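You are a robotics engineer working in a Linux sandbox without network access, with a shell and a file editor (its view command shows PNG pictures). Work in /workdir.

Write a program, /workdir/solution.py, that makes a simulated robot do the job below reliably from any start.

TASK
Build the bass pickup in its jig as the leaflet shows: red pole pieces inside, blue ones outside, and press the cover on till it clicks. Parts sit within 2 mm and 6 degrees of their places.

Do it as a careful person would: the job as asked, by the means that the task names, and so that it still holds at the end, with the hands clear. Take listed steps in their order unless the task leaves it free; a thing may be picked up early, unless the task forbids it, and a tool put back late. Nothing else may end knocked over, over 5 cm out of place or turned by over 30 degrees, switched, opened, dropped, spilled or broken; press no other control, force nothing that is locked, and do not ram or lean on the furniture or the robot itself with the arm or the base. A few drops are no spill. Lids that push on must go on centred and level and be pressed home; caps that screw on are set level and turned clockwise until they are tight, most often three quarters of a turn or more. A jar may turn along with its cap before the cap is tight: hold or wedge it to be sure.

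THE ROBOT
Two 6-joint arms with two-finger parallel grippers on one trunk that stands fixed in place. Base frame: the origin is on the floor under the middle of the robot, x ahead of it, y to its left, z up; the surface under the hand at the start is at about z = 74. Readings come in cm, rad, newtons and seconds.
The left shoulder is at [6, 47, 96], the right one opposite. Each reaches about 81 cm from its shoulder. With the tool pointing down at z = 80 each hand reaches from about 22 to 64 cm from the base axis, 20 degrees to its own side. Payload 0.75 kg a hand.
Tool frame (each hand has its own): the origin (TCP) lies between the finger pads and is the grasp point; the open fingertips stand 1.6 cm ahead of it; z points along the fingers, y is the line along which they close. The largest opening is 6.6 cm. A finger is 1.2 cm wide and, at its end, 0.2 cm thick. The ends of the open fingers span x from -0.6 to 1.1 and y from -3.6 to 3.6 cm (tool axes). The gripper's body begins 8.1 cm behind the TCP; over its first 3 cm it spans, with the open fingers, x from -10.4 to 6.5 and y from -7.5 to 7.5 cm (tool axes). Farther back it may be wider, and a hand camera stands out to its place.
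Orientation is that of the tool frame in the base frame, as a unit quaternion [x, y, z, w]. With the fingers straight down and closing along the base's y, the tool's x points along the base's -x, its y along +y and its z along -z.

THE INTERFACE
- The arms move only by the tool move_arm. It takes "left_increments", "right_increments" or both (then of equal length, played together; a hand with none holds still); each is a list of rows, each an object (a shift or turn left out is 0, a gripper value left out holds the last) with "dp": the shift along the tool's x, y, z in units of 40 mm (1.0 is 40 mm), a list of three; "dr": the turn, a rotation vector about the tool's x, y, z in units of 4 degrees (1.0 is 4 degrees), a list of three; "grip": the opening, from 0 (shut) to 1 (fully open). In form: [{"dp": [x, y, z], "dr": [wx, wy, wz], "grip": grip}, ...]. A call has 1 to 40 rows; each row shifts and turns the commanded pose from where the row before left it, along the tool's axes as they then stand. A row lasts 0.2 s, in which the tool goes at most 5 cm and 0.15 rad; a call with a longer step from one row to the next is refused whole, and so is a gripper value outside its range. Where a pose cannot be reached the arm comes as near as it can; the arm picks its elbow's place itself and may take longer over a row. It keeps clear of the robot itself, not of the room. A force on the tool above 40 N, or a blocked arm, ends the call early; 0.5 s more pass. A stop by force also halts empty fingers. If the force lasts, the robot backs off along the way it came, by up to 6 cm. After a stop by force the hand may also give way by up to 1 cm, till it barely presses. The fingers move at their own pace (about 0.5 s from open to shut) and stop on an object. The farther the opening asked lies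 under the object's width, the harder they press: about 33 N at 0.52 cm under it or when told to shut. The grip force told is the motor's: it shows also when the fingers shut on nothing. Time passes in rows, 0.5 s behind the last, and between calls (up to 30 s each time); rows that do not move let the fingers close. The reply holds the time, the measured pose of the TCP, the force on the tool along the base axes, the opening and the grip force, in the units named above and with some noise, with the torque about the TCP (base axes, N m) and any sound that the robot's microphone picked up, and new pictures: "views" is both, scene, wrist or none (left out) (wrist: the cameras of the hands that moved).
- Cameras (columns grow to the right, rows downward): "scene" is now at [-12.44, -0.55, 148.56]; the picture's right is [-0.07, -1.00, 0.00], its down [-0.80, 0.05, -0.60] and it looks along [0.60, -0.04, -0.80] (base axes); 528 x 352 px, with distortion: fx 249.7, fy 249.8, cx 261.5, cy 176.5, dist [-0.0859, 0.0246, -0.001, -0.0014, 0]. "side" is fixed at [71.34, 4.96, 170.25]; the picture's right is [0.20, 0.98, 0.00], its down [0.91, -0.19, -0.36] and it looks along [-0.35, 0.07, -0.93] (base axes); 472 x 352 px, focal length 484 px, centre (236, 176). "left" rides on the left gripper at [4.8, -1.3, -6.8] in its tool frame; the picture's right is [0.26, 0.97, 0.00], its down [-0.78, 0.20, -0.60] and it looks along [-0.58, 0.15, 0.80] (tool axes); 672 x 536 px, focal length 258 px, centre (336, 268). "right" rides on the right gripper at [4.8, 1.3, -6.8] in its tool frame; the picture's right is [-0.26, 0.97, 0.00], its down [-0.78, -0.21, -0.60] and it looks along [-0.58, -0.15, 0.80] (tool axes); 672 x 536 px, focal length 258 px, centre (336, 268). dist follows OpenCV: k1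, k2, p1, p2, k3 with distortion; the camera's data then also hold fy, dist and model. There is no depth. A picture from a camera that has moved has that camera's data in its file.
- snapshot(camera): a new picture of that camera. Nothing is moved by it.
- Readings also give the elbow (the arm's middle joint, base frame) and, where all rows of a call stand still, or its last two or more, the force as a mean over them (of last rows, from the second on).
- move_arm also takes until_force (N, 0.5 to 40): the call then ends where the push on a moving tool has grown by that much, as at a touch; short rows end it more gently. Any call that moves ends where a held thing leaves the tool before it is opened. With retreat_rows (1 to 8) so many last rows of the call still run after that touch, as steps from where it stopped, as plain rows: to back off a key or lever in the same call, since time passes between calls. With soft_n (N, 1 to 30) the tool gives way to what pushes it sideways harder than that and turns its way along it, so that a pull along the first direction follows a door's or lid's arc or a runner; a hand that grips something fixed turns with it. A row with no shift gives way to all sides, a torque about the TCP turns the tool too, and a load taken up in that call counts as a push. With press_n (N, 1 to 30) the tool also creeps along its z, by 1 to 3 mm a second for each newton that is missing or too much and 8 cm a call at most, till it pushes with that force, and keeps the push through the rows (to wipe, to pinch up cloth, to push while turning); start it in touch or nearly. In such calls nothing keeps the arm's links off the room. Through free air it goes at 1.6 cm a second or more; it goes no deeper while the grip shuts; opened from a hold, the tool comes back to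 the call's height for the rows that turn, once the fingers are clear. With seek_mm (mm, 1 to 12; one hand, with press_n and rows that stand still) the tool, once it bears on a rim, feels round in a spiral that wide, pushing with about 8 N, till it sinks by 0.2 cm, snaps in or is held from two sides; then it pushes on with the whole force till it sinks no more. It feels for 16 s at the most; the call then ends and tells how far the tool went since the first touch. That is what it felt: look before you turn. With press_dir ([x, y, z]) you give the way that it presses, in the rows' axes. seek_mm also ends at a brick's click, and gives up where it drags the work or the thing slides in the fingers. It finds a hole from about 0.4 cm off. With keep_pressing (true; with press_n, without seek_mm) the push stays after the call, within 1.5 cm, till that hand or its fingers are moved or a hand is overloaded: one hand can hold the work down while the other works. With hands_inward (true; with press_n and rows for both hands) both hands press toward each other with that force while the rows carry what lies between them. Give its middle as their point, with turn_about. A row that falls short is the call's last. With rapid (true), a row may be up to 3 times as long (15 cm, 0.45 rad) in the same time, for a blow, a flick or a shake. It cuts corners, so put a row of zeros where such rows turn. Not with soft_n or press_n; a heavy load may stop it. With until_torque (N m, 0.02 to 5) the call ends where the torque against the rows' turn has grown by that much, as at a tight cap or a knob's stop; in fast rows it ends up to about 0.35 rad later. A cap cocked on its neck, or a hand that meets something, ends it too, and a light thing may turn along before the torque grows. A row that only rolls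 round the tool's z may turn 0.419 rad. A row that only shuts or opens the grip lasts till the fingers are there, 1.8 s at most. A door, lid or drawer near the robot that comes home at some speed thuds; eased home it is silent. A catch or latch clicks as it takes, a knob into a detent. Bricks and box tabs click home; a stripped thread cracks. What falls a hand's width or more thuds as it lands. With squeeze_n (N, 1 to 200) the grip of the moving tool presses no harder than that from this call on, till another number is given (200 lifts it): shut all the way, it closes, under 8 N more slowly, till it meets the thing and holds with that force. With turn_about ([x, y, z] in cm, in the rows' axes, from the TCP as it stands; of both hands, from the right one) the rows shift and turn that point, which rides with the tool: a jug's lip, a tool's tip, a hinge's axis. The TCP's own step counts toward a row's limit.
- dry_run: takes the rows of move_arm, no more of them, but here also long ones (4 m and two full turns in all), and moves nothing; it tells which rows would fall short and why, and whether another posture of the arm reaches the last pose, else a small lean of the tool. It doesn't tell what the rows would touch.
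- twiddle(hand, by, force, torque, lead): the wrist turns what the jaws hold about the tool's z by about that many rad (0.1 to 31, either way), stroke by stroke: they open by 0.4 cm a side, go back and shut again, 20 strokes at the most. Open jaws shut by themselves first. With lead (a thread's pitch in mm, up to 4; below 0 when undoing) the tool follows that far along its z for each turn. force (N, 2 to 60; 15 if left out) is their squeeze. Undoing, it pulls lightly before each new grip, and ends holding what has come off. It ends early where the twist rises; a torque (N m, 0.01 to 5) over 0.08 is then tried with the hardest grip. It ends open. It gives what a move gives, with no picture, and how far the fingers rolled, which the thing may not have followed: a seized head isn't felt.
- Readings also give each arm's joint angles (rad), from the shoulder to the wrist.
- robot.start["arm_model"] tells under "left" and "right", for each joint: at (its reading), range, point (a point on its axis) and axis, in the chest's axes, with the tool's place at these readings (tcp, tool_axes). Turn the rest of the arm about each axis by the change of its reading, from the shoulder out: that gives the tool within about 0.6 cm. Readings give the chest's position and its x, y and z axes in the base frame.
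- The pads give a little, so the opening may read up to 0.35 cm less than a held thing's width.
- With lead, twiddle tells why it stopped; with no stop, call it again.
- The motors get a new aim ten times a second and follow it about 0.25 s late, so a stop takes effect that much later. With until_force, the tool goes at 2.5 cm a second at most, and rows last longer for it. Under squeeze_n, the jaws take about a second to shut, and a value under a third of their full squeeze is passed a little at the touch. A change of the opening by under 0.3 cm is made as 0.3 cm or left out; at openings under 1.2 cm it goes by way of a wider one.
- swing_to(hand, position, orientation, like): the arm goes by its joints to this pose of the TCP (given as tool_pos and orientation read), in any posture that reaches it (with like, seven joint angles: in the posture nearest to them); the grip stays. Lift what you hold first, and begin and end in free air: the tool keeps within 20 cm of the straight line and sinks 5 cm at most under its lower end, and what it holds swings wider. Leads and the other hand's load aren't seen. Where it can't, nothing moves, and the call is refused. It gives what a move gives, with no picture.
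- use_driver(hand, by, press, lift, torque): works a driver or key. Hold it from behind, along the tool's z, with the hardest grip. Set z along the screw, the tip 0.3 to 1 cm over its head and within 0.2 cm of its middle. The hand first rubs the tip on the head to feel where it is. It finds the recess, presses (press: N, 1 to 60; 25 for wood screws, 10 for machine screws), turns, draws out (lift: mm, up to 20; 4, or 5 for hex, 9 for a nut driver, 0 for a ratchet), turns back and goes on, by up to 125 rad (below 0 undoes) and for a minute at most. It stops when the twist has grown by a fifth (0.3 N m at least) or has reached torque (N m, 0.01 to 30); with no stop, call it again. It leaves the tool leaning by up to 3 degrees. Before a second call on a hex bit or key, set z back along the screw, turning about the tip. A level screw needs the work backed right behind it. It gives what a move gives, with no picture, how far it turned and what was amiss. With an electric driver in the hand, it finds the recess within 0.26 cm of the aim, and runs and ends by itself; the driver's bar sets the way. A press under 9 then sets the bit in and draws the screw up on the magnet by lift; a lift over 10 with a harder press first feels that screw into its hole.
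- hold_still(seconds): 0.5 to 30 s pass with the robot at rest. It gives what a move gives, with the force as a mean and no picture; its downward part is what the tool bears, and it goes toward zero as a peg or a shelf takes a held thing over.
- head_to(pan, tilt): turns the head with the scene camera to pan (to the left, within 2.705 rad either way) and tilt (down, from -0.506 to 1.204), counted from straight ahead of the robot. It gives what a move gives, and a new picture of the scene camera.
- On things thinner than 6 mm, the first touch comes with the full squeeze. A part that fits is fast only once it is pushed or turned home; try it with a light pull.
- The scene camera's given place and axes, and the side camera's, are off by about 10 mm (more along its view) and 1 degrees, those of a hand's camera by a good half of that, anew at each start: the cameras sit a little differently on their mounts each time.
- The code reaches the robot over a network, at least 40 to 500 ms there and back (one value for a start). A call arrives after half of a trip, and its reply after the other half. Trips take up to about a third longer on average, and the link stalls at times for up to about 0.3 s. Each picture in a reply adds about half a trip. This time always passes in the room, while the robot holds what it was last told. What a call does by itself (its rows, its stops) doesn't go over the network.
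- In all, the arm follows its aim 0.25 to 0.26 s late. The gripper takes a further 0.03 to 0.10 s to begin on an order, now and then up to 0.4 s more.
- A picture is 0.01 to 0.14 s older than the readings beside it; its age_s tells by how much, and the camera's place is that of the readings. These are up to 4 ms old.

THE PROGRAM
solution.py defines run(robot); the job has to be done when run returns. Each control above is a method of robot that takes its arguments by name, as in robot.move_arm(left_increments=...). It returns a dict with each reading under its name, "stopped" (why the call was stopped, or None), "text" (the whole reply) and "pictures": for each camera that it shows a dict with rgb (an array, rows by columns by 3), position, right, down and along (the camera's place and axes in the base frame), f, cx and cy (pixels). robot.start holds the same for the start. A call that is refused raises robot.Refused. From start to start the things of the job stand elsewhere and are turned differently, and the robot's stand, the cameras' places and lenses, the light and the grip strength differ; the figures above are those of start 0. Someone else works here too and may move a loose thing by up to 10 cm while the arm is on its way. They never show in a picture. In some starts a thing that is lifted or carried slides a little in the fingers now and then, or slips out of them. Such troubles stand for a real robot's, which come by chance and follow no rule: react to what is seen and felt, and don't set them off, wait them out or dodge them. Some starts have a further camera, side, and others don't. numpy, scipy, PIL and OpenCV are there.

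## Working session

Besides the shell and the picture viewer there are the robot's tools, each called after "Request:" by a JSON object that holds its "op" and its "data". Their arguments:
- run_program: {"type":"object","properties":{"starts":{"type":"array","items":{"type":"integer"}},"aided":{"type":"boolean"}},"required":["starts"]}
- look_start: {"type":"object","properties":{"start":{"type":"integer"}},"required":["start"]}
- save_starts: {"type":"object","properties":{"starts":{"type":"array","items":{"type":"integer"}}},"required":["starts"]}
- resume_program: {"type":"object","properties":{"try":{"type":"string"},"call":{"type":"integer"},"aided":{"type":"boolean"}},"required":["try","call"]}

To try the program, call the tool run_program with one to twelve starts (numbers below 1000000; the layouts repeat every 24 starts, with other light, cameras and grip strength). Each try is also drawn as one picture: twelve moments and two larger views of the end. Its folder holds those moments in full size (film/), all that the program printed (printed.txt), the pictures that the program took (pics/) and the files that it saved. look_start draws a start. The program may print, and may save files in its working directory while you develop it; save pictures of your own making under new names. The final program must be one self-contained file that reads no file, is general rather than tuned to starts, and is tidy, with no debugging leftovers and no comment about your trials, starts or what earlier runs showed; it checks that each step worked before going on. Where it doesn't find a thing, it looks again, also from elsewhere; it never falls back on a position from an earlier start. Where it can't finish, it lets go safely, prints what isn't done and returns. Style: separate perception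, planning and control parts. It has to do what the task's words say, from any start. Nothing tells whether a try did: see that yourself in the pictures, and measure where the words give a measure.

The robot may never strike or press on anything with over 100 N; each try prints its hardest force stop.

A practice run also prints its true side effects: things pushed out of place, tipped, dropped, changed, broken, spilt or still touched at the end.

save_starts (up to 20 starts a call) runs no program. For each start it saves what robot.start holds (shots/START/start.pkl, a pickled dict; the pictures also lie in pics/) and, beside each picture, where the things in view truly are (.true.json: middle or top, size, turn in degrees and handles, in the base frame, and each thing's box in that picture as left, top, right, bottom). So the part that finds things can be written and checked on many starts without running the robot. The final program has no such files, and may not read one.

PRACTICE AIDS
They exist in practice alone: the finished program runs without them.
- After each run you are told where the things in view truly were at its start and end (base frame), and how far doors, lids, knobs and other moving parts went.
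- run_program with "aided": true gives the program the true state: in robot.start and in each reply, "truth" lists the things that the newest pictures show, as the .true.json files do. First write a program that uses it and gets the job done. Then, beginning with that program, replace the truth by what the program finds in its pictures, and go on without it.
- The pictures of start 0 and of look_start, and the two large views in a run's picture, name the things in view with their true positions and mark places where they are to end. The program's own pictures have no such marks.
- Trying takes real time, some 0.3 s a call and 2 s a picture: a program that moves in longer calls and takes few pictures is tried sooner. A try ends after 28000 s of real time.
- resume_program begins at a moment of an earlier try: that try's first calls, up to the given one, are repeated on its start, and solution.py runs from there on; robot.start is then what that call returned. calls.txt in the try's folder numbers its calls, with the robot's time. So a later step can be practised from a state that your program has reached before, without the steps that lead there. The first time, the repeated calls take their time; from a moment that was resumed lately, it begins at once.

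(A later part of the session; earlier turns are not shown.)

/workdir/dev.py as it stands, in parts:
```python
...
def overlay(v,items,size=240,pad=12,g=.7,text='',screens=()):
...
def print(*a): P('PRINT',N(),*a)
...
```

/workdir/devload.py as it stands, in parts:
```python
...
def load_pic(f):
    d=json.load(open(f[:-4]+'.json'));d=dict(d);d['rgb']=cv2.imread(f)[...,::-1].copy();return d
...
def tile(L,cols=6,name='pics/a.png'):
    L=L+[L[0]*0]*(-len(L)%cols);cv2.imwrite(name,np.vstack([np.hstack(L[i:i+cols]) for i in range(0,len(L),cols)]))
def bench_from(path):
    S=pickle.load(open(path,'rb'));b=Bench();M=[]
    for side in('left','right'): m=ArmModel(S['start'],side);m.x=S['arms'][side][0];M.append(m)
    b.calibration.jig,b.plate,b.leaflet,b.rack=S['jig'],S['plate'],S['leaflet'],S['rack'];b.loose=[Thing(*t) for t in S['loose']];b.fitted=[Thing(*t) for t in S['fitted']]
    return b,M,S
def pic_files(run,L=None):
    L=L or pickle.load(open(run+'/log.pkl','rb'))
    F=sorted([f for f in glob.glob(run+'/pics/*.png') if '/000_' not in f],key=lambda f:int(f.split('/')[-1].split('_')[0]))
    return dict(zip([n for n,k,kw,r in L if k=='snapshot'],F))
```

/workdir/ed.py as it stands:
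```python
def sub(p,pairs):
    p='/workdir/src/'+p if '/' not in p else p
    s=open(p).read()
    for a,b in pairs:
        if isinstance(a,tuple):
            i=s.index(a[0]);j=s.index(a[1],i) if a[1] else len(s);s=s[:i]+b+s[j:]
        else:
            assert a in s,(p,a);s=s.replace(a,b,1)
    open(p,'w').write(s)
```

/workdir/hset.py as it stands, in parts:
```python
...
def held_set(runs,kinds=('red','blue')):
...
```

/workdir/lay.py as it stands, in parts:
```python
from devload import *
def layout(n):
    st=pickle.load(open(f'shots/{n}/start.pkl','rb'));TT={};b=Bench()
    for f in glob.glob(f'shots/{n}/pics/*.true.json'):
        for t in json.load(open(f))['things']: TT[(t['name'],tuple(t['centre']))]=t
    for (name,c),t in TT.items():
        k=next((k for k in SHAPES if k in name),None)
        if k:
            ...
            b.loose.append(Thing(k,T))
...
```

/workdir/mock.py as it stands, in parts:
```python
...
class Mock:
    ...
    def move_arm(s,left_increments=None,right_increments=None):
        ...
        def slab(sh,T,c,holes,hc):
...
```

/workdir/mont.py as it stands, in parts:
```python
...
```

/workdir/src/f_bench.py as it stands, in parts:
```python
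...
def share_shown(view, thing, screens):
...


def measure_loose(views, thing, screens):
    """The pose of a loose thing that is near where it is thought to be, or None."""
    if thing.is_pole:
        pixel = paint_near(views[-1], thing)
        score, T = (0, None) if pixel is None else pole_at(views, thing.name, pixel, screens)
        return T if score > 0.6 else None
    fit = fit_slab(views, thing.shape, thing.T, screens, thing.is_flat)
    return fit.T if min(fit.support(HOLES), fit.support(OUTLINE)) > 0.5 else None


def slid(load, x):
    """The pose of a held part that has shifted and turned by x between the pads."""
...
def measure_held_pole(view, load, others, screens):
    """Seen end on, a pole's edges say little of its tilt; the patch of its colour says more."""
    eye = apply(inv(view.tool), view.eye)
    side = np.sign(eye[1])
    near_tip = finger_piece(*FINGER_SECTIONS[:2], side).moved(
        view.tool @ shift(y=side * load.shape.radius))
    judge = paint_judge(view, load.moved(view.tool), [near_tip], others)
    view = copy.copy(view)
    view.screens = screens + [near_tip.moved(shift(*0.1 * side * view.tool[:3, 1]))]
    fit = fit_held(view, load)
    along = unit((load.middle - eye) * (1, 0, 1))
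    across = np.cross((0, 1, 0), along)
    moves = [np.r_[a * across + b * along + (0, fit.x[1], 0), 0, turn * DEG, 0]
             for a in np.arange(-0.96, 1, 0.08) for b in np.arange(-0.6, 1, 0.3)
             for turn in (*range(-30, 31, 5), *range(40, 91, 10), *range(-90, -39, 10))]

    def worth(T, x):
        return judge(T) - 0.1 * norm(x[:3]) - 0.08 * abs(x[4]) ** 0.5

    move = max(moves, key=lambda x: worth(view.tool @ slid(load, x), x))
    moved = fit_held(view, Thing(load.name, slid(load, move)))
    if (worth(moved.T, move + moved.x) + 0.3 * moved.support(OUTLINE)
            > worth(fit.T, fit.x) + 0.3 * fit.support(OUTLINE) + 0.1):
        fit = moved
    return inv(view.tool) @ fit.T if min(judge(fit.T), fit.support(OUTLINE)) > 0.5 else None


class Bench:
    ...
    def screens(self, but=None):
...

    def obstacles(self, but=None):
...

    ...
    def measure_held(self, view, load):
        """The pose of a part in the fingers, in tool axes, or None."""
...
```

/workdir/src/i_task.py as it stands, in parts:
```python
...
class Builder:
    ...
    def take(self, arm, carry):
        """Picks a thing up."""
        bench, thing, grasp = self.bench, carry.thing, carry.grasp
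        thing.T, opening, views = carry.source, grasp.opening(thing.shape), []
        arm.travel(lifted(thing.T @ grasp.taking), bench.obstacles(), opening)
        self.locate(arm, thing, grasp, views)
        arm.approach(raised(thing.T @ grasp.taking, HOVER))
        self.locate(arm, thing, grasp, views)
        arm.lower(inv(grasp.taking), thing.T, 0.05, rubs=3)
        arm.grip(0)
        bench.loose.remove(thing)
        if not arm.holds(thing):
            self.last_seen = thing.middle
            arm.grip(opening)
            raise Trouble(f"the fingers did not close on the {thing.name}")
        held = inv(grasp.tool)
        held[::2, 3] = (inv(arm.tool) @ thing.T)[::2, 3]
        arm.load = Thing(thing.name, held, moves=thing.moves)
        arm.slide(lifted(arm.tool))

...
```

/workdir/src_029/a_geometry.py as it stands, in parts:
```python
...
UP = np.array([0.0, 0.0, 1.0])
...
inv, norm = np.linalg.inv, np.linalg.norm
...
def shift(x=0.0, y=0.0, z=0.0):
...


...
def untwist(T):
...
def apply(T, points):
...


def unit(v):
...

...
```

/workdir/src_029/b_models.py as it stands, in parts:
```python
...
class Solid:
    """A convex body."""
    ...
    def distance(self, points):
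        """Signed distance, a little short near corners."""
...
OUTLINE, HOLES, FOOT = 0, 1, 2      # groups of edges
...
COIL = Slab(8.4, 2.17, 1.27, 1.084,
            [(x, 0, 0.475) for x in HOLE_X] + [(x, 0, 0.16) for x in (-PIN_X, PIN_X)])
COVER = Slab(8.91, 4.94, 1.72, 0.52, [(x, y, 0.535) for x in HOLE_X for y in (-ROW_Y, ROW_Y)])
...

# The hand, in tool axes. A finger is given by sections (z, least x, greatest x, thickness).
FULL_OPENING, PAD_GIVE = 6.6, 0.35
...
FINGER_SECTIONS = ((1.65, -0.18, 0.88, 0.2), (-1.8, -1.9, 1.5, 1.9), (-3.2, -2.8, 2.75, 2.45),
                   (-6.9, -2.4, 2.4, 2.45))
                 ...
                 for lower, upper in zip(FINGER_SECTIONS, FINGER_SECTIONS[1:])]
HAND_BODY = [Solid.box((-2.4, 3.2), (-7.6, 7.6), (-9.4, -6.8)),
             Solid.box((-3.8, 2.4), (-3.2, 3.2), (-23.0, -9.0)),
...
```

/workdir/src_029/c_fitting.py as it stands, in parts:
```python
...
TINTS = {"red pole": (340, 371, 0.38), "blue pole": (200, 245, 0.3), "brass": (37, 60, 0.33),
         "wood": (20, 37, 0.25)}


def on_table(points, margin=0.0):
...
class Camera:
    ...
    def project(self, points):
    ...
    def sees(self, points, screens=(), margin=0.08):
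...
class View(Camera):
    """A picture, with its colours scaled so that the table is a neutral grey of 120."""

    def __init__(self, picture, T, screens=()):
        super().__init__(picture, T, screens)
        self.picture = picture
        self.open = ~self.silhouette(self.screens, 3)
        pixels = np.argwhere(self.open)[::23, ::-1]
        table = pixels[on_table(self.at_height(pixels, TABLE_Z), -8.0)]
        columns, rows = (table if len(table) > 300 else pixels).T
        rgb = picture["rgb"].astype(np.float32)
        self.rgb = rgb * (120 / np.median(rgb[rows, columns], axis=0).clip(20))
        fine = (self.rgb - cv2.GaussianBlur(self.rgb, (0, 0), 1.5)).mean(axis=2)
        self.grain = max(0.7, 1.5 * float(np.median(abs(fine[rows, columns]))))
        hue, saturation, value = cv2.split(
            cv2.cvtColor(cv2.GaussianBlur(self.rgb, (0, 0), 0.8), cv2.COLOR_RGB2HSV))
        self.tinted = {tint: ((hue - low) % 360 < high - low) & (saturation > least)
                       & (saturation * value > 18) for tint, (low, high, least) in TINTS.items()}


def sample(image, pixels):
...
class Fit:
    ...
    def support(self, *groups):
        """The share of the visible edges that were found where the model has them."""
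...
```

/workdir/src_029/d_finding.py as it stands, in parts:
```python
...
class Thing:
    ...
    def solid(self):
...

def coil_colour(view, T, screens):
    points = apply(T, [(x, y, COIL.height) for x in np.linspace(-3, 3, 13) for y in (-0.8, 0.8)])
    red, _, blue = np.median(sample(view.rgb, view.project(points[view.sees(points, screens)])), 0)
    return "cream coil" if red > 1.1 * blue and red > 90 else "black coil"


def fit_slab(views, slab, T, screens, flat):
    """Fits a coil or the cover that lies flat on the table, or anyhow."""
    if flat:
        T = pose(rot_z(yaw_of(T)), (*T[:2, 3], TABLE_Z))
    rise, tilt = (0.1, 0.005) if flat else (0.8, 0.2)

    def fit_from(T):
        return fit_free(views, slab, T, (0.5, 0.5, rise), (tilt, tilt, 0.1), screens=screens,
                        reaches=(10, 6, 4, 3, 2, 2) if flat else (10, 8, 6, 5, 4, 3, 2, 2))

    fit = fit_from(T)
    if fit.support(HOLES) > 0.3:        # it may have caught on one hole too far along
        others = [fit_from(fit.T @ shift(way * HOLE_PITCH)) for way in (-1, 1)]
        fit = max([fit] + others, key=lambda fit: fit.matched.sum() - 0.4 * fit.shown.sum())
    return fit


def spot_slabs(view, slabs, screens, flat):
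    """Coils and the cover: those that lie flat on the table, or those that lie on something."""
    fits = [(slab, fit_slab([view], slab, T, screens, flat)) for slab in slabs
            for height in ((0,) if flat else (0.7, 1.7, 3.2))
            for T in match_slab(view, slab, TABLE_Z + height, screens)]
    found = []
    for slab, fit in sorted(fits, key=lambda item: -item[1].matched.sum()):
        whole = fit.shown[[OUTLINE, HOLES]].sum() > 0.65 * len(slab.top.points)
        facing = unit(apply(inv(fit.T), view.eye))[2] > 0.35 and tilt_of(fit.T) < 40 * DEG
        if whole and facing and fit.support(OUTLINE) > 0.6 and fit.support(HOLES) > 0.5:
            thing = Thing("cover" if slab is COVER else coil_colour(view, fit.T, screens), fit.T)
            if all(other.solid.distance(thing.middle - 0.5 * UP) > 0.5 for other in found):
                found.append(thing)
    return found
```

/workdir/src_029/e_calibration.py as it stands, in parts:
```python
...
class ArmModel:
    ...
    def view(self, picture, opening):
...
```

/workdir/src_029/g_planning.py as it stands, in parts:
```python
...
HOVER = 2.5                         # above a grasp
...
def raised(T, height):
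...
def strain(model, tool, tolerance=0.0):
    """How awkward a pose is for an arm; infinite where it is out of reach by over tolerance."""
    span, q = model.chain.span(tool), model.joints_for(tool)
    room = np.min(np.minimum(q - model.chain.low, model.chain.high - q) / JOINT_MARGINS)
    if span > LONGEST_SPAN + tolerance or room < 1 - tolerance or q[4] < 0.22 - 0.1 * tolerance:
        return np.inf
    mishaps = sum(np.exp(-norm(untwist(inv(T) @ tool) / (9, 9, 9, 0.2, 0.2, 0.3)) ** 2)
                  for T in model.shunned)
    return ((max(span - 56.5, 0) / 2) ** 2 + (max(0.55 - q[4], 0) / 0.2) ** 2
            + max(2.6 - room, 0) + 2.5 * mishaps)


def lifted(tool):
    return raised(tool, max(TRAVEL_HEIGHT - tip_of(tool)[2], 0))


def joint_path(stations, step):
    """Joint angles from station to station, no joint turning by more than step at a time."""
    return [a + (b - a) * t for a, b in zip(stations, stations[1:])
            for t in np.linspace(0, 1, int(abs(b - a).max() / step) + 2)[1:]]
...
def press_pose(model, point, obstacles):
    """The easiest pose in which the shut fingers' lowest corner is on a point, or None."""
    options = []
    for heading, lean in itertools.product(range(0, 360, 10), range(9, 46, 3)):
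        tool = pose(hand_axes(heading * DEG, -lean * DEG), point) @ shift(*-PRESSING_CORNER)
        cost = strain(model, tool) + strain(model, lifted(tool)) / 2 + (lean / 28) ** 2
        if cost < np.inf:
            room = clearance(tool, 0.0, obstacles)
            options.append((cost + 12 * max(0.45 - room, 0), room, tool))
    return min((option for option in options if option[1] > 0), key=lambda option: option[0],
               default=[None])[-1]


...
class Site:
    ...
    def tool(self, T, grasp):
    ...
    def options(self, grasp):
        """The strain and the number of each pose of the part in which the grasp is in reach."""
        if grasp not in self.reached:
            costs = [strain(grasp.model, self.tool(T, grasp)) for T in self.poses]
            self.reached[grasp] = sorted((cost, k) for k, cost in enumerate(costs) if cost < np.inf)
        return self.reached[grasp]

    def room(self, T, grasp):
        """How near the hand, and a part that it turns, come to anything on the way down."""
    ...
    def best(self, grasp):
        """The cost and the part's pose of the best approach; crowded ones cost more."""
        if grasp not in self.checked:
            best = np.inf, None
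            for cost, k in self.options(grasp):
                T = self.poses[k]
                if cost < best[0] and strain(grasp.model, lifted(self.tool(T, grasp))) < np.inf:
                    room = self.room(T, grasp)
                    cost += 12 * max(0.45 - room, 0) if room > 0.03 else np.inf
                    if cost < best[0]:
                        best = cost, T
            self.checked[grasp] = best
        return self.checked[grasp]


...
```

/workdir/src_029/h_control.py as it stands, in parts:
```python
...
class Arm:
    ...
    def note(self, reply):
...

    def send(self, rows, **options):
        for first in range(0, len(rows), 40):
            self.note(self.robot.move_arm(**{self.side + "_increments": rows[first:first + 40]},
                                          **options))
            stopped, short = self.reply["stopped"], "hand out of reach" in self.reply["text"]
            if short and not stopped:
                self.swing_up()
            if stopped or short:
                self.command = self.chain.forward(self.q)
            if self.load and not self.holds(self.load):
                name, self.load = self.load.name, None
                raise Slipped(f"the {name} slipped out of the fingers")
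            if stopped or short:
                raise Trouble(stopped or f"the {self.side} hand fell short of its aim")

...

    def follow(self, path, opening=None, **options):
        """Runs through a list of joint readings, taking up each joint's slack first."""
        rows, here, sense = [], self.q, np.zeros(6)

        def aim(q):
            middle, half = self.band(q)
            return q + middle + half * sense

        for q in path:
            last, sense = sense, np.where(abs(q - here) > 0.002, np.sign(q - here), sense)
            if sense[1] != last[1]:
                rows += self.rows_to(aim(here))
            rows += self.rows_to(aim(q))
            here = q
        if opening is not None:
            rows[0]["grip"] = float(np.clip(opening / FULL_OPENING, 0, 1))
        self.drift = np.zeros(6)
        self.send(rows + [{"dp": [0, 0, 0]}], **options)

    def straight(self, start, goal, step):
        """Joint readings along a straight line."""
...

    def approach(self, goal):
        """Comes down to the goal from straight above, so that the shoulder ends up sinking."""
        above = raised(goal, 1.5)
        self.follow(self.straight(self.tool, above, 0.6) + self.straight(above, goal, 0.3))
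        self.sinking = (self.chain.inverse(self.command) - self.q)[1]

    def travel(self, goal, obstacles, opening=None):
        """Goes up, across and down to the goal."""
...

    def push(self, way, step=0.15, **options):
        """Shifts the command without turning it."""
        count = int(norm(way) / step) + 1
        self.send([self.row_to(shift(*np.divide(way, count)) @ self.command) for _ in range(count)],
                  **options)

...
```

```bash
cd /workdir; cp -r src src_030; cat > e1.py <<'E'
from ed import sub
sub('b_models.py',[(('# The hand, in tool axes.','HAND_BODY = '),'''# The hand, in tool axes. A finger is given by sections (z, least x, greatest x, outer y);
# its inner face slopes away from the tip.
FULL_OPENING, PAD_GIVE = 6.6, 0.35
TIP, TIP_HALF_WIDTH = np.array([0.35, 0.0, 1.65]), 0.53      # the middle of the fingers' ends
FINGER_END = ((1.65, -0.18, 0.88, 0.2), (-1.8, -1.9, 1.5, 1.9))
FINGER_ROOT = (FINGER_END[1], (-3.3, -2.8, 2.4, 2.55), (-4.3, -2.8, 2.75, 2.7),
               (-6.9, -2.4, 2.4, 2.7))


def finger_piece(sections, side):
    return Solid([(x, side * y, z) for z, x0, x1, outer in sections
                  for x in (x0, x1) for y in (0.1 * (TIP[2] - z), outer)])


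FINGER_PIECES = [(side, finger_piece(sections, side)) for side in (1, -1)
                 for sections in (FINGER_END, FINGER_ROOT)]
''')])
sub('f_bench.py',[('finger_piece(*FINGER_SECTIONS[:2], side)','finger_piece(FINGER_END, side)'),
('''    return fit.T if min(fit.support(HOLES), fit.support(OUTLINE)) > 0.5 else None


def slid''','''    found = min(fit.support(HOLES), fit.support(OUTLINE)) > 0.5
    if found and slab_name(views[-1], thing.shape, fit.T, screens) in (thing.name, None):
        return fit.T
    return None


def slid''')])
sub('d_finding.py',[(('def coil_colour','def fit_slab'),'''def slab_name(view, slab, T, screens):
    """Cream is brighter or yellower than the table, black is darker; None if hidden."""
    if slab is COVER:
        return "cover"
    points = apply(T, [(x, y, COIL.height) for x in np.linspace(-3, 3, 13) for y in (-0.8, 0.8)])
    points = points[view.sees(points, screens)]
    if len(points) < 5:
        return None
    rgb = np.median(sample(view.rgb, view.project(points)), axis=0).clip(1)
    yellowness = max(rgb[:2].mean() / rgb[2], 1)
    return "cream coil" if rgb.mean() * yellowness ** 3 > TABLE_GREY else "black coil"


'''),
('''            thing = Thing("cover" if slab is COVER else coil_colour(view, fit.T, screens), fit.T)
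            if all(other.solid.distance(thing.middle - 0.5 * UP) > 0.5 for other in found):
                found.append(thing)
''','''            name = slab_name(view, slab, fit.T, screens)
            inside = apply(fit.T, (slab.height - 0.5) * UP)
            if name and all(other.solid.distance(inside) > 0.5 for other in found):
                found.append(Thing(name, fit.T))
''')])
sub('c_fitting.py',[('''         "wood": (20, 37, 0.25)}
''','''         "wood": (20, 37, 0.25)}
TABLE_GREY = 120
'''),('is a neutral grey of 120."""','is a neutral grey."""'),('rgb * (120 /','rgb * (TABLE_GREY /')])
sub('g_planning.py',[(('    mishaps = sum(','def lifted'),'''    return ((max(span - 56.5, 0) / 2) ** 2 + (max(0.55 - q[4], 0) / 0.2) ** 2
            + max(2.6 - room, 0))


def misgiving(model, tool):
    """The extra cost of a pose or a lean like those at which the present step went wrong."""
    return sum(2.5 * np.exp(-norm(untwist(inv(T) @ tool) / (9, 9, 9, 0.2, 0.2, 0.3)) ** 2)
               + 0.4 * np.exp(-((T - tool)[2, 0] / 0.15) ** 2) for T in model.shunned)


'''),
('''            options.append((cost + 12 * max(0.45 - room, 0), room, tool))''','''            options.append((cost + crowding(room) + misgiving(model, tool), room, tool))'''),
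('''def lifted(tool):''','''def crowding(room):
    """The extra cost of a pose that leaves the hand this little room."""
    return 12 * max(0.45 - room, 0)


def lifted(tool):'''),
('''cost += 12 * max(0.45 - room, 0) if room > 0.03 else np.inf''','''cost += crowding(room) if room > 0.03 else np.inf'''),
('''        """The strain and the number of each pose of the part in which the grasp is in reach."""
        if grasp not in self.reached:
            costs = [strain(grasp.model, self.tool(T, grasp)) for T in self.poses]
            self.reached[grasp] = sorted((cost, k) for k, cost in enumerate(costs) if cost < np.inf)
''','''        """The cost and the number of each pose of the part in which the grasp is in reach."""
        if grasp not in self.reached:
            tools = [self.tool(T, grasp) for T in self.poses]
            costs = [strain(grasp.model, tool) for tool in tools]
            self.reached[grasp] = sorted((cost + misgiving(grasp.model, tools[k]), k)
                                         for k, cost in enumerate(costs) if cost < np.inf)
''')])
sub('h_control.py',[('def send(self, rows, **options):','def send(self, rows):'),
('''            self.note(self.robot.move_arm(**{self.side + "_increments": rows[first:first + 40]},
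                                          **options))''','''            self.note(self.robot.move_arm(**{self.side + "_increments": rows[first:first + 40]}))'''),
('def follow(self, path, opening=None, **options):','def follow(self, path, opening=None):'),
('''[{"dp": [0, 0, 0]}], **options)''','''[{"dp": [0, 0, 0]}])'''),
('def approach(self, goal):','def approach(self, goal, opening=None):'),
('''        self.follow(self.straight(self.tool, above, 0.6) + self.straight(above, goal, 0.3))''','''        self.follow(self.straight(self.tool, above, 0.6) + self.straight(above, goal, 0.3), opening)'''),
('def push(self, way, step=0.15, **options):','def push(self, way, step=0.15):'),
('''for _ in range(count)],
                  **options)''','''for _ in range(count)])''')])
sub('i_task.py',[('''        arm.travel(lifted(thing.T @ grasp.taking), bench.obstacles(), opening)''','''        arm.travel(lifted(thing.T @ grasp.taking), bench.obstacles(),
                   min(opening + 1.2, FULL_OPENING))'''),
('''arm.approach(raised(thing.T @ grasp.taking, HOVER))''','''arm.approach(raised(thing.T @ grasp.taking, HOVER), opening)''')])
E
python3 e1.py; ./bd.sh; cat an.py | head -30; TO=280 ./mall.sh "" 1 7 2>&1 | tail
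```

```text
from lay import *
for n in map(int,sys.argv[1:]):
    b,M=layout(n);o=[]
    for name,seat in STEPS:
        if name in b.missing() and not any(t.name==name for t in b.loose): b.loose.append(Thing(name,shift(30,30,74)))
        for k in range(5):
            t=time.time();c=(not b.fitted and plan_clearing(b,M)) or plan_step(b,M,name,seat)
            if c is None: o.append('\n   NONE %s %s'%(name,[t.T[:2,3] for t in b.loose if t.name==name]));b.loose.remove([t for t in b.loose if t.name==name][0]);break
            ch=c.grasp.model.chain;sp=ch.span(c.source@c.grasp.taking),ch.span(c.target@c.grasp.tool)
            if max(sp)>58.5 or c.thing.name!=name or tilt_of(c.target)>.01 or c.cost>6 or c.grasp.skew or time.time()-t>4: o.append('\n   %s %s %s %s lean %.0f skew %.0f off %.1f cost %.1f span %.1f %.1f %.0fs'%(c.thing.name+' tilt %.0f q1 %.2f %.2f'%(tilt_of(c.target)/DEG,c.grasp.model.joints_for(c.source@c.grasp.taking)[1],c.grasp.model.joints_for(c.target@c.grasp.tool)[1]),c.source[:2,3],c.to_seat,'LR'[M.index(c.grasp.model)],np.arcsin(c.grasp.tool[0,2])/DEG,c.grasp.skew/DEG,tip_of(c.grasp.tool)[0],c.cost,*sp,time.time()-t))
            if c.to_seat: b.loose.remove(c.thing);break
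            c.thing.T=c.target;c.thing.moves+=1
        b.fitted.append(Thing(name,seat))
    print(n,b.jig[:2,3],''.join(o),flush=True)
1 seated 11 click True t 825 cpu 42 hits []
7 seated 11 click True t 749 cpu 43 hits []
```

```bash
cd /workdir; cat > an9.py <<'E'
import sys,glob,pickle
from multiprocessing import Pool
from hset import *
def one(run):
    o=[]
    for d in held_set([run],('red','blue','black','cream','cover')):
        h=d['bench'].measure_held(d['v'],d['load']);o.append((d['run'],d['n'],d['load'].name,None if h is None else untwist(inv(d['load'].T)@h),h))
    return o
if __name__=='__main__':
    pickle.dump(sum(Pool(4).map(one,sorted(glob.glob('runs/029*')+glob.glob('runs/030*'))),[]),open(sys.argv[1],'wb'))
E
export OMP_NUM_THREADS=1 OPENBLAS_NUM_THREADS=1
python3 an9.py new.pkl; mv src src_new; cp -r src_030 src; python3 an9.py old.pkl; rm -r src; mv src_new src
python3 - <<'E'
import pickle,numpy as np
np.set_printoptions(precision=2,suppress=True,linewidth=200)
A,B=pickle.load(open('old.pkl','rb')),pickle.load(open('new.pkl','rb'));print(len(A));D=[]
for a,b in zip(A,B):
    if a[3] is None or b[3] is None: print(a[:4],b[3]);continue
    d=(b[3]-a[3])*[10,10,10,57,57,57];D.append(d)
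    if abs(d[:3]).max()>1 : print(a[:3],a[3]*[10,10,10,57,57,57],b[3]*[10,10,10,57,57,57])
print(np.quantile(abs(np.array(D)),[.5,.9,.99],axis=0))
E
cat > an4.py <<'E'
from devload import *
run='runs/030_start61'
b,M,S=bench_from(run+'/state_238.pkl');F=pic_files(run)
for n in (238,243,268,291):
    v=M[0].view(load_pic(F[n]),2.52);print(measure_loose([v],Thing('red pole',shift(37.7,28.7,74)),b.screens())[:3,3])
E
python3 an4.py
```

```text
424
('029_18', 283, 'red pole') [ 0.87 -0.5  -0.28 -0.04 -1.63 -0.01] [-0.08 -0.54  0.99 -0.04  2.4  -0.  ]
('029_18', 521, 'blue pole') [-0.05  0.21  1.17 -0.32  0.27 -0.12] [-0.24 -0.25  2.91 -0.25  0.76 -0.08]
('029_18', 530, 'blue pole') [ 0.41  0.53  0.57 -0.02 -0.91 -0.02] [-0.18  0.05  2.04 -0.03  1.22 -0.01]
('029_26', 266, 'red pole', array([ 0.14,  0.01,  0.03,  0.  , -0.01,  0.  ])) None
('029_26', 283, 'red pole', None) None
('029_30', 247, 'red pole') [ 3.38 -0.17 -0.22 -0.08 -8.45 -0.03] [ 2.17 -0.14 -0.6  -0.11 -4.93 -0.04]
('029_30', 269, 'red pole') [-0.19  0.18  0.39 -0.03 -1.32 -0.01] [-0.28 -0.14  2.03  0.01 -0.76  0.01]
('029_30', 284, 'red pole') [-0.2   0.31  0.19  0.02 -1.3   0.  ] [-0.81  0.37  1.48  0.08  0.9   0.02]
('029_30', 456, 'blue pole') [-1.06 -0.01 -0.09 -0.08 -2.35 -0.02] [-1.03  0.38 -1.17 -0.03 -1.52 -0.01]
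('029_39', 151, 'black coil') [-0.02  0.22  0.33 -0.33 -0.08 -0.74] [-1.17  0.71 -1.38 -0.61  1.19 -0.29]
('029_39', 163, 'black coil') [ 0.06  0.16  0.48 -0.44 -0.21 -0.79] [-1.01  0.58 -1.05 -0.68  0.88 -0.42]
('029_39', 458, 'blue pole') [ 1.14  0.28 -0.86  0.04 -1.46  0.01] [ 0.7   0.52 -1.94  0.09 -0.54  0.03]
('029_44', 456, 'blue pole') [ 0.85  0.43  1.23  0.09 -1.22  0.03] [ 0.29  1.43 -0.37  0.13  0.19  0.03]
('029_44', 566, 'blue pole') [-1.36  0.86  1.99  0.41  0.29  0.15] [-3.41  0.36  1.28 -0.09  5.77 -0.04]
('029_44', 595, 'blue pole') [-1.1   0.67  2.29  0.05 -1.09  0.01] [-2.95  0.29  1.32 -0.16  4.38 -0.07]
('029_5', 157, 'red pole') [-0.82 -0.39  2.93 -0.12 -0.4  -0.04] [-1.37 -0.4   3.99  0.18  1.14  0.09]
('029_5', 180, 'red pole') [-1.57  0.03  0.62  0.    1.49  0.  ] [-0.98 -0.28  1.93 -0.13 -0.11 -0.05]
('029_5', 403, 'blue pole') [ 2.86 -0.35 -0.57 -0.1  -3.25 -0.03] [ 4.03  0.04  0.01  0.21 -7.96  0.1 ]
('029_8', 271, 'red pole') [ 0.02 -0.3   0.06  0.16  0.78  0.07] [ 0.06 -0.63  1.5   0.13  0.39  0.06]
('029_8', 291, 'red pole') [-0.06 -0.3   0.21  0.17  1.1   0.07] [-0.15 -0.56  1.3   0.17  1.13  0.07]
('029_8', 488, 'blue pole') [ 0.49 -0.79  0.07  0.    1.04  0.01] [  4.74  -0.14   0.22   0.14 -12.89   0.08]
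('029_8', 490, 'blue pole') [ 0.66 -0.78  0.23  0.22  0.56  0.06] [ 1.01 -0.65 -1.22  0.36 -1.16  0.1 ]
('029_8', 595, 'blue pole') [-2.04 -0.63  1.73  0.02  3.06  0.02] [-0.83 -1.02  1.59 -0.13 -0.85 -0.03]
('029_9', 149, 'red pole') [ 0.18  0.94  1.72 -0.11 -0.81 -0.06] [ 0.18  0.48  3.13 -0.13 -0.8  -0.06]
('029_9', 169, 'red pole') [-0.2   1.28  1.2   0.08  0.76  0.01] [-0.43  0.69  2.69 -0.03  1.36 -0.02]
('029_9', 391, 'blue pole') [ 0.16  0.84  0.17 -0.02 -0.81 -0.02] [ 1.39  1.01  0.86 -0.02 -4.48 -0.03]
('030_49', 409, 'red pole') [-0.58 -0.27 -0.31  0.02 -1.59  0.01] [-1.06 -0.66  0.75  0.01 -0.43  0.01]
('030_49', 487, 'red pole') [0.27 0.14 0.39 0.01 0.61 0.  ] [ 0.23 -0.35  2.02 -0.05  0.28 -0.01]
('030_52', 263, 'red pole') [-0.78  0.92  0.68  0.05  0.66  0.  ] [-0.99  0.38  2.78 -0.    1.86 -0.01]
('030_52', 272, 'red pole') [-0.52  0.67  1.34  0.01  0.05 -0.01] [-0.25  0.19  2.86 -0.03 -0.62 -0.02]
('030_52', 308, 'red pole') [ 0.47  0.37 -0.05  0.04 -2.22  0.01] [-0.6   0.57 -0.56  0.07  0.85  0.02]
('030_55', 95, 'cream coil') [-3.79 -0.42  0.96 -0.4   0.52  0.16] [-3.42 -0.02 -0.22  0.3   4.17  1.13]
('030_55', 434, 'blue pole') [-0.94 -0.45  3.2  -0.03  0.22 -0.  ] [-1.19  0.77 -0.15  0.21  0.33  0.07]
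('030_60', 379, 'blue pole') [-3.22 -0.94  3.86  0.38 -0.14  0.17] [-4.09 -0.69  6.29 -0.06  3.24  0.05]
('030_60', 418, 'blue pole') [ 0.42  0.04 -0.28  0.11 -0.41  0.04] [ 0.58  0.27 -1.58  0.01 -0.65 -0.  ]
('030_62', 232, 'red pole') [-0.98  0.82  0.65  0.02  1.32 -0.01] [-0.31  1.22  2.14  0.22 -0.28  0.07]
('030_62', 243, 'red pole') [-0.61  1.03  0.62 -0.02  0.32 -0.03] [ 0.13  1.37  2.53 -0.03 -1.22 -0.04]
('030_64', 180, 'red pole') [-0.75 -0.51  0.1  -0.03  1.02 -0.  ] [-0.15 -0.98  2.15 -0.05  0.16 -0.  ]
('030_64', 231, 'red pole') [ 1.94 -0.31 -0.24  0.63 -5.3   0.29] [ 3.07 -0.69  0.37  0.01 -8.36  0.02]
('030_64', 301, 'red pole') [ 0.89 -0.85 -0.34  0.07 -3.89  0.04] [-0.61 -0.65 -0.6   0.14  0.41  0.06]
('030_64', 339, 'red pole') [ 0.27 -0.47  0.98  0.03 -0.63  0.02] [-1.33 -0.18  1.01  0.06  3.63  0.03]
('030_64', 358, 'blue pole') [ 0.44 -0.16  0.48 -0.07  0.34 -0.02] [ 0.38 -0.71  2.5  -0.05  0.36 -0.01]
('030_64', 368, 'blue pole') [ 0.4  -0.09  0.36  0.    0.44  0.  ] [ 0.31 -0.63  2.01 -0.01  0.6   0.01]
('030_64', 395, 'blue pole') [-2.26  0.07  1.11 -0.06  0.36 -0.02] [-2.59 -0.72 -0.33 -0.22  2.24 -0.07]
('030_64', 479, 'blue pole') [ 1.89 -0.76  0.09  0.01  0.12  0.02] [ 1.65 -1.07  2.02 -0.03  2.3  -0.01]
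('030_67', 151, 'red pole') [ 1.69  0.73  0.3   0.06 -1.63  0.01] [ 1.96  0.19  3.39  0.03 -1.3   0.01]
('030_67', 171, 'red pole') [ 0.99  0.77  0.22 -0.    0.09 -0.01] [ 1.81 -0.17  4.05 -0.27 -1.23 -0.11]
('030_67', 215, 'red pole') [ 0.65  0.6   0.61 -0.08 -2.6  -0.05] [ 1.51  0.78  1.81 -0.08 -4.41 -0.05]
('030_67', 234, 'red pole') [-1.18  0.56  1.21 -0.18  0.49 -0.07] [-1.23  0.27  2.51 -0.05  0.72 -0.02]
('030_67', 249, 'red pole') [-1.09  0.66  0.98 -0.02  0.15 -0.02] [-1.3   0.11  3.1  -0.05  0.93 -0.02]
('030_67', 317, 'blue pole') [ 0.1   0.56  0.33  0.03 -1.45  0.  ] [ 0.26  0.2   1.58 -0.15 -1.73 -0.07]
('030_67', 422, 'blue pole') [ 0.83  0.64  0.59 -0.03 -1.14 -0.02] [ 0.58  0.46  1.67 -0.07 -0.36 -0.03]
('030_69', 93, 'black coil') [-1.71  0.84  0.73  0.22  0.94  0.7 ] [-2.46  0.37 -0.65  0.44  2.34  0.09]
('030_69', 219, 'red pole') [ 1.57 -0.19  1.29 -0.01 -1.67  0.  ] [ 1.21 -0.21  0.29 -0.03 -1.17 -0.01]
('030_69', 245, 'red pole') [-1.08  0.24  0.49 -0.02 -0.18 -0.01] [-0.89  0.99  2.74  0.11 -0.22  0.03]
('030_69', 263, 'red pole') [-1.28  0.27  0.35 -0.    0.33 -0.01] [-0.65  1.19  3.72  0.15 -0.87  0.04]
('030_69', 312, 'red pole') [ 1.17 -0.12  0.27  0.05 -2.99  0.02] [-0.29  0.24 -0.47  0.18  1.35  0.06]
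('030_69', 416, 'blue pole') [-0.17  0.87  0.28 -0.02 -2.29 -0.02] [-0.28  1.05  1.33 -0.04 -1.9  -0.04]
[[0.05 0.06 0.16 0.03 0.15 0.01]
 [0.55 0.35 1.05 0.17 1.6  0.1 ]
 [1.49 0.78 2.39 0.47 4.33 0.43]]
[ 37.71  28.71  74.01]
[ 37.70  28.71  74.00]
[ 37.68  28.75  74.00]
[ 37.73  28.70  74.03]
```

```bash
cd /workdir; export OMP_NUM_THREADS=1 OPENBLAS_NUM_THREADS=1; (python3 an.py 0 1 2 3 4 5 > o1.txt & python3 an.py 6 7 8 9 10 11 > o2.txt & python3 an.py 12 13 14 15 16 17 > o3.txt & python3 an.py 18 19 20 21 22 23 > o4.txt; wait); cat o[1-4].txt | cut -c1-170
```

```text
0 [ 52.00  10.00] 
   cream coil tilt 0 q1 0.80 0.89 [ 40.30 -12.10] False R lean -6 skew 0 off 0.0 cost 0.0 span 50.8 53.7 4s
   blue pole tilt 0 q1 0.57 0.97 [ 49.90  45.80] True L lean -6 skew 0 off 0.0 cost 2.7 span 42.3 56.8 4s
1 [ 52.00  10.00] 
   cream coil tilt 0 q1 1.06 0.79 [57.00 -5.40] False R lean -27 skew 0 off 0.0 cost 1.0 span 56.9 48.9 5s
   blue pole tilt 0 q1 0.62 0.98 [ 29.30  10.30] True L lean -6 skew 0 off 0.0 cost 2.7 span 44.5 56.8 5s
   blue pole tilt 0 q1 0.58 0.95 [ 36.00  16.20] True L lean -6 skew 0 off 0.0 cost 2.6 span 42.4 56.2 5s
2 [ 52.00  10.00] 
   cream coil tilt 0 q1 0.72 0.97 [ 49.90 -14.40] False R lean -21 skew 0 off 0.0 cost 1.1 span 46.9 55.2 5s
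   blue pole tilt 0 q1 0.44 0.97 [ 33.30  27.90] True L lean -6 skew 0 off 0.0 cost 2.7 span 35.9 56.8 8s
   blue pole tilt 0 q1 1.04 0.99 [ 65.50  15.10] True L lean -33 skew 0 off 0.0 cost 3.9 span 56.2 55.7 7s
   blue pole tilt 0 q1 1.02 0.95 [ 56.10  25.50] True L lean -6 skew 0 off 0.0 cost 2.6 span 57.0 56.2 8s
3 [ 52.00   0.00] 
   red pole tilt 0 q1 1.11 1.11 [ 58.30   6.00] True L lean -27 skew 0 off 0.0 cost 3.1 span 57.9 58.7 2s
4 [ 52.00   5.00] 
   black coil tilt 0 q1 0.64 1.19 [ 53.20 -22.40] True R lean -45 skew 0 off 2.0 cost 7.9 span 37.1 58.5 1s
   blue pole tilt 0 q1 0.74 0.99 [ 54.00  30.20] True L lean -15 skew 0 off 0.0 cost 2.8 span 49.0 56.9 5s
5 [ 52.00   0.00] 
   cover tilt 0 q1 0.64 1.14 [ 53.60 -24.20] True R lean -24 skew 0 off 1.0 cost 3.6 span 43.0 59.0 0s
6 [ 52.00  10.00] 
   blue pole tilt 0 q1 0.66 0.97 [ 43.10  16.50] True L lean -6 skew 0 off 0.0 cost 2.7 span 45.9 56.8 5s
   blue pole tilt 0 q1 1.02 0.94 [40.60 -1.90] True L lean -9 skew 0 off 0.0 cost 2.7 span 56.8 56.1 4s
7 [ 52.00  10.00] 
   cream coil tilt 0 q1 1.18 0.92 [ 61.50  12.70] False L lean -39 skew 28 off 2.0 cost 10.7 span 58.4 52.1 4s
   blue pole tilt 0 q1 1.00 0.97 [ 42.80   2.40] True L lean -6 skew 0 off 0.0 cost 2.7 span 56.5 56.8 6s
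   blue pole tilt 0 q1 0.68 0.99 [ 43.40  21.10] True L lean -15 skew 0 off 0.0 cost 2.9 span 46.3 57.0 4s
   blue pole tilt 0 q1 0.55 0.95 [ 42.30  26.40] True L lean -6 skew 0 off 0.0 cost 2.6 span 41.4 56.2 6s
8 [ 52.00   5.00] 
   cream coil tilt 0 q1 0.65 1.11 [ 52.60 -21.50] True R lean -45 skew 0 off 1.0 cost 7.0 span 38.0 57.3 1s
   blue pole tilt 0 q1 0.51 0.99 [ 34.60  15.90] True L lean -15 skew 0 off 0.0 cost 2.8 span 38.8 56.9 5s
   blue pole tilt 0 q1 0.75 0.94 [ 43.00  17.10] True L lean -12 skew 0 off 0.0 cost 2.7 span 49.2 56.0 5s
   cover tilt 0 q1 1.08 1.13 [ 39.40   5.70] True L lean -12 skew 0 off 0.0 cost 2.4 span 57.9 59.1 0s
9 [ 52.00   0.00] 
   black coil tilt 0 q1 0.62 1.13 [ 54.20 -23.40] True R lean -27 skew 0 off 2.0 cost 6.3 span 41.8 58.7 1s
   blue pole tilt 0 q1 1.00 1.00 [ 44.60   7.80] True L lean -24 skew 0 off 0.0 cost 3.3 span 55.9 56.7 5s
10 [ 52.00   0.00] 
   cream coil tilt 0 q1 1.12 0.97 [ 62.10 -20.50] False R lean -27 skew -12 off 0.0 cost 2.6 span 58.1 54.8 7s
11 [ 52.00  10.00] 
12 [ 52.00   0.00] 
   blue pole tilt 0 q1 0.81 1.00 [ 44.10  10.60] True L lean -24 skew 0 off 0.0 cost 3.3 span 50.0 56.7 4s
13 [ 52.00   0.00] 
   blue pole tilt 0 q1 1.00 1.00 [ 61.60  25.80] True L lean -18 skew 0 off 0.0 cost 3.0 span 56.1 57.0 5s
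   blue pole tilt 0 q1 0.68 1.00 [38.10 -7.20] True R lean -18 skew 0 off 0.0 cost 3.0 span 46.0 57.0 4s
14 [ 52.00   0.00] 
   blue pole tilt 0 q1 0.81 1.00 [ 43.40   5.10] True L lean -24 skew 0 off 0.0 cost 3.3 span 50.3 56.7 5s
   blue pole tilt 0 q1 0.67 1.00 [ 35.10   5.20] True L lean -18 skew 0 off 0.0 cost 3.0 span 45.7 57.0 5s
15 [ 57.00   5.00] 
   blue pole tilt 0 q1 1.17 0.88 [ 64.30   3.20] False L lean 48 skew 0 off 0.0 cost 6.1 span 57.7 49.4 1s
   black coil tilt 0 q1 1.14 1.02 [ 66.80  18.80] False L lean -36 skew 20 off 1.0 cost 5.2 span 57.7 55.0 2s
16 [ 52.00   0.00] 
17 [ 52.00   0.00] 
   blue pole tilt 0 q1 0.76 0.86 [ 47.72  26.07] False L lean -45 skew 0 off 0.1 cost 6.2 span 43.8 48.5 4s
   cover tilt 0 q1 1.07 1.15 [ 45.40 -21.40] True R lean -27 skew 0 off 0.0 cost 2.6 span 57.2 59.0 0s
18 [ 52.00  10.00] 
   black coil tilt 0 q1 1.11 0.92 [ 55.80 -12.30] False R lean -27 skew -12 off 0.0 cost 2.3 span 57.7 53.2 3s
   blue pole tilt 0 q1 0.65 0.97 [ 40.10  13.90] True L lean -6 skew 0 off 0.0 cost 2.7 span 45.4 56.8 5s
   blue pole tilt 0 q1 0.78 0.95 [ 43.20  10.20] True L lean -6 skew 0 off 0.0 cost 2.6 span 50.3 56.1 6s
19 [ 52.00   0.00] 
   blue pole tilt 0 q1 0.62 1.00 [ 30.70  11.90] True L lean -24 skew 0 off 0.0 cost 3.3 span 42.5 56.7 5s
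   blue pole tilt 0 q1 0.80 1.00 [ 39.00   1.20] True R lean -24 skew 0 off 0.0 cost 3.3 span 50.0 56.7 5s
   blue pole tilt 0 q1 1.01 1.00 [ 43.80   9.00] True L lean -18 skew 0 off 0.0 cost 3.0 span 56.4 57.0 5s
20 [ 57.00   0.00] 
   black coil tilt 6 q1 1.04 1.18 [36.00 -6.00] True L lean -45 skew 0 off 2.0 cost 6.3 span 54.5 58.6 1s
   cream coil tilt 0 q1 0.80 1.15 [36.00 -6.00] True R lean -42 skew 0 off 2.0 cost 7.7 span 46.9 58.4 1s
   cover tilt 0 q1 0.75 1.19 [ 38.00   0.00] True L lean -45 skew 0 off 2.8 cost 8.2 span 43.4 58.6 0s
21 [ 52.00   0.00] 
   blue pole tilt 0 q1 1.03 1.00 [42.10 -5.50] True L lean -24 skew 0 off 0.0 cost 3.3 span 56.4 56.7 4s
   blue pole tilt 0 q1 1.04 0.94 [ 66.90  25.90] True L lean -24 skew 0 off 0.0 cost 3.3 span 56.6 55.2 4s
22 [ 52.00   0.00] 
   blue pole tilt 0 q1 0.94 1.00 [ 57.90  18.40] True L lean -24 skew 0 off 0.0 cost 3.3 span 54.3 56.7 4s
   blue pole tilt 0 q1 0.96 1.00 [ 39.10   0.50] True L lean -18 skew 0 off 0.0 cost 3.0 span 55.1 57.0 5s
23 [ 52.00   0.00] 
```

```bash
cd /workdir; cat > e1.py <<'E'
from ed import sub
sub('b_models.py',[(('# The hand, in tool axes.','HAND_BODY = '),'''# The hand, in tool axes. A finger is given by sections: z, x from and to, y from and to.
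FULL_OPENING, PAD_GIVE = 6.6, 0.35
TIP, TIP_HALF_WIDTH = np.array([0.35, 0.0, 1.65]), 0.53      # the middle of the fingers' ends
FINGER_END = ((1.65, -0.18, 0.88, 0, 0.2), (-1.8, -1.9, 1.5, 0, 1.9))
FINGER_ROOT = ((-1.8, -1.9, 1.5, 0.3, 1.9), (-3.3, -2.8, 2.4, 0.45, 2.55),
               (-4.3, -2.8, 2.75, 0.55, 2.7), (-6.9, -2.4, 2.4, 0.8, 2.7))


def finger_piece(sections, side):
    return Solid([(x, side * y, z) for z, x0, x1, y0, y1 in sections
                  for x in (x0, x1) for y in (y0, y1)])


FINGER_PIECES = [(side, finger_piece(sections, side)) for side in (1, -1)
                 for sections in (FINGER_END, FINGER_ROOT)]
''')])
E
python3 e1.py; export OMP_NUM_THREADS=1 OPENBLAS_NUM_THREADS=1
python3 an9.py new.pkl
cat > cmp.py <<'E'
import pickle,numpy as np
np.set_printoptions(precision=2,suppress=True,linewidth=200)
A,B=pickle.load(open('old.pkl','rb')),pickle.load(open('new.pkl','rb'));print(len(A));D=[]
for a,b in zip(A,B):
    if a[3] is None or b[3] is None: print(a[:4],b[3]);continue
    d=(b[3]-a[3])*[10,10,10,57,57,57];D.append(d)
    if abs(d[:3]).max()>.6 : print(a[:3],a[3]*[10,10,10,57,57,57],b[3]*[10,10,10,57,57,57])
print(np.quantile(abs(np.array(D)),[.5,.9,.99],axis=0))
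E
python3 cmp.py; python3 an4.py
```

```text
424
('029_18', 131, 'black coil') [-0.75 -0.96  0.7   0.27 -1.14  0.31] [-0.95 -0.78  0.01  0.29  0.72  0.74]
('029_26', 283, 'red pole', None) None
('030_52', 493, 'blue pole') [-0.48  0.38  0.19 -0.04 -0.67 -0.01] [  5.32   0.59   1.1    0.03 -19.36   0.02]
('030_55', 95, 'cream coil') [-3.79 -0.42  0.96 -0.4   0.52  0.16] [-3.51  0.01 -0.34  0.33  4.22  1.18]
('030_61', 77, 'black coil') [ 0.97 -0.35 -1.38  0.02 -0.06  0.05] [ 1.34 -0.59 -0.72 -0.18 -0.35 -0.03]
('030_62', 410, 'blue pole') [ 0.81 -0.59 -0.42  0.02 -0.31  0.01] [ 1.04 -0.4  -1.09 -0.15 -0.86 -0.05]
('030_67', 215, 'red pole') [ 0.65  0.6   0.61 -0.08 -2.6  -0.05] [ 0.9   0.86  1.83 -0.01 -2.9  -0.02]
[[0.01 0.01 0.02 0.   0.03 0.  ]
 [0.05 0.03 0.1  0.03 0.18 0.02]
 [0.24 0.19 0.66 0.13 0.55 0.14]]
[ 36.71  29.68  74.46]Traceback (most recent call last):
  File "/workdir/an4.py", line 5, in <module>
    v=M[0].view(load_pic(F[n]),2.52);print(measure_loose([v],Thing('red pole',shift(37.7,28.7,74)),b.screens())[:3,3])
                                           ~~~~~~~~~~~~~~~~~~~~~~~~~~~~~~~~~~~~~~~~~~~~~~~~~~~~~~~~~~~~~~~~~~~~^^^^^^
TypeError: 'NoneType' object is not subscriptable
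```

```bash
cd /workdir; cat > an10.py <<'E'
from hset import *
A,B=pickle.load(open('old.pkl','rb')),pickle.load(open('new.pkl','rb'));A={a[:2]:a[4] for a in A};B={a[:2]:a[4] for a in B}
L=[]
for run,ns in(('runs/030_start52',(493,)),('runs/030_start55',(95,)),('runs/029_start26',(266,283)),('runs/029_start8',(488,)),('runs/029_start44',(566,))):
    for d in held_set([run],('red','blue','cream')):
        if d['n'] in ns:
            k=d['run'],d['n'];v=d['v'];sh=d['load'].shape
            print(k,d['tilt'],d['lean'])
            for H in(d['load'].T,A[k],B[k]):
                w=copy.copy(v)
                if d['load'].is_pole: w.screens=[]
                L.append(overlay(w,[(sh,v.tool@(d['load'].T if H is None else H))],250,14,text='%s %d'%k))
tile(L,6)
E
python3 an10.py
```

```text
('030_52', 493) 0 -12
('030_55', 95) 0 -39
('029_26', 266) 1 -6
('029_26', 283) 1 -6
('029_8', 488) 2 -12
('029_44', 566) 2 -33
```

View /workdir/pics/a.png

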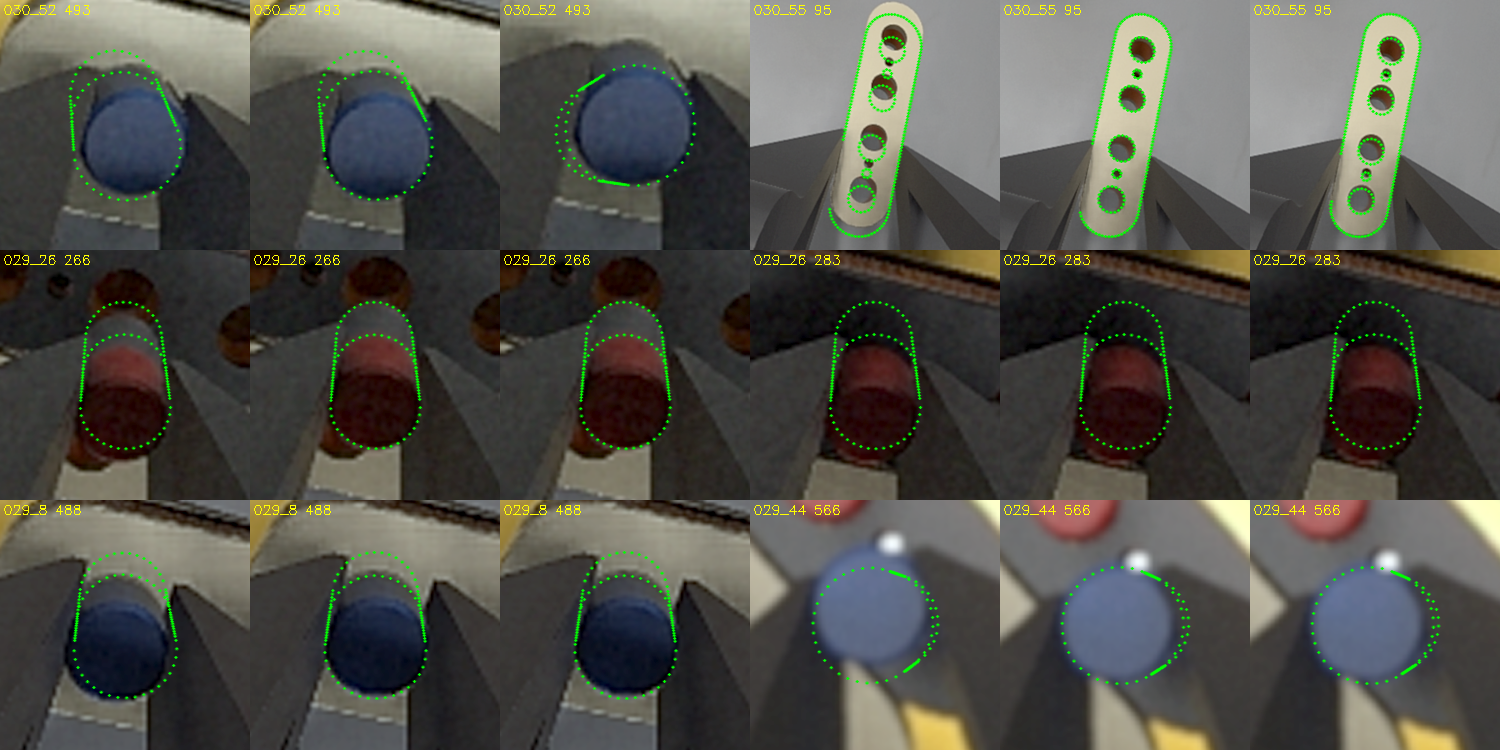

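```bash
cd /workdir; cat > an11.py <<'E'
from hset import *
A=pickle.load(open('old.pkl','rb'));A={a[:2]:a[4] for a in A}
L=[]
for run in('runs/030_start52','runs/029_start8','runs/030_start55'):
    for d in held_set([run],('blue',)):
        if abs(d['lean'])<20 and len(L)<16:
            k=d['run'],d['n'];w=copy.copy(d['v']);w.screens=[]
            L.append(overlay(w,[(d['load'].shape,w.tool@A[k])],220,14,text='%s %d k%d l%d'%(*k,d['k'],d['lean'])))
for run in('runs/030_start52','runs/029_start8'):
    st=sorted(glob.glob(run+'/state_*.pkl'),key=lambda f:int(f.split('_')[-1][:-4]));b,M,S=bench_from(st[0]);n0=int(st[0].split('_')[-1][:-4]);c=0
    for n,f in pic_files(run).items():
        if n>n0: break
        v=M['right' in f].view(load_pic(f),6.6)
        for t in b.loose:
            if t.name=='blue pole' and c<4 and norm(t.middle-v.eye)<20 and unit(v.eye-t.middle)[2]<.8 and share_shown(v,t,b.screens(t))>.99:
                T=measure_loose([v],t,b.screens(t))
                if T is not None: L.append(overlay(v,[(t.shape,T)],220,8));c+=1
tile(L,8)
E
python3 an11.py
```

```text
(no output)
```

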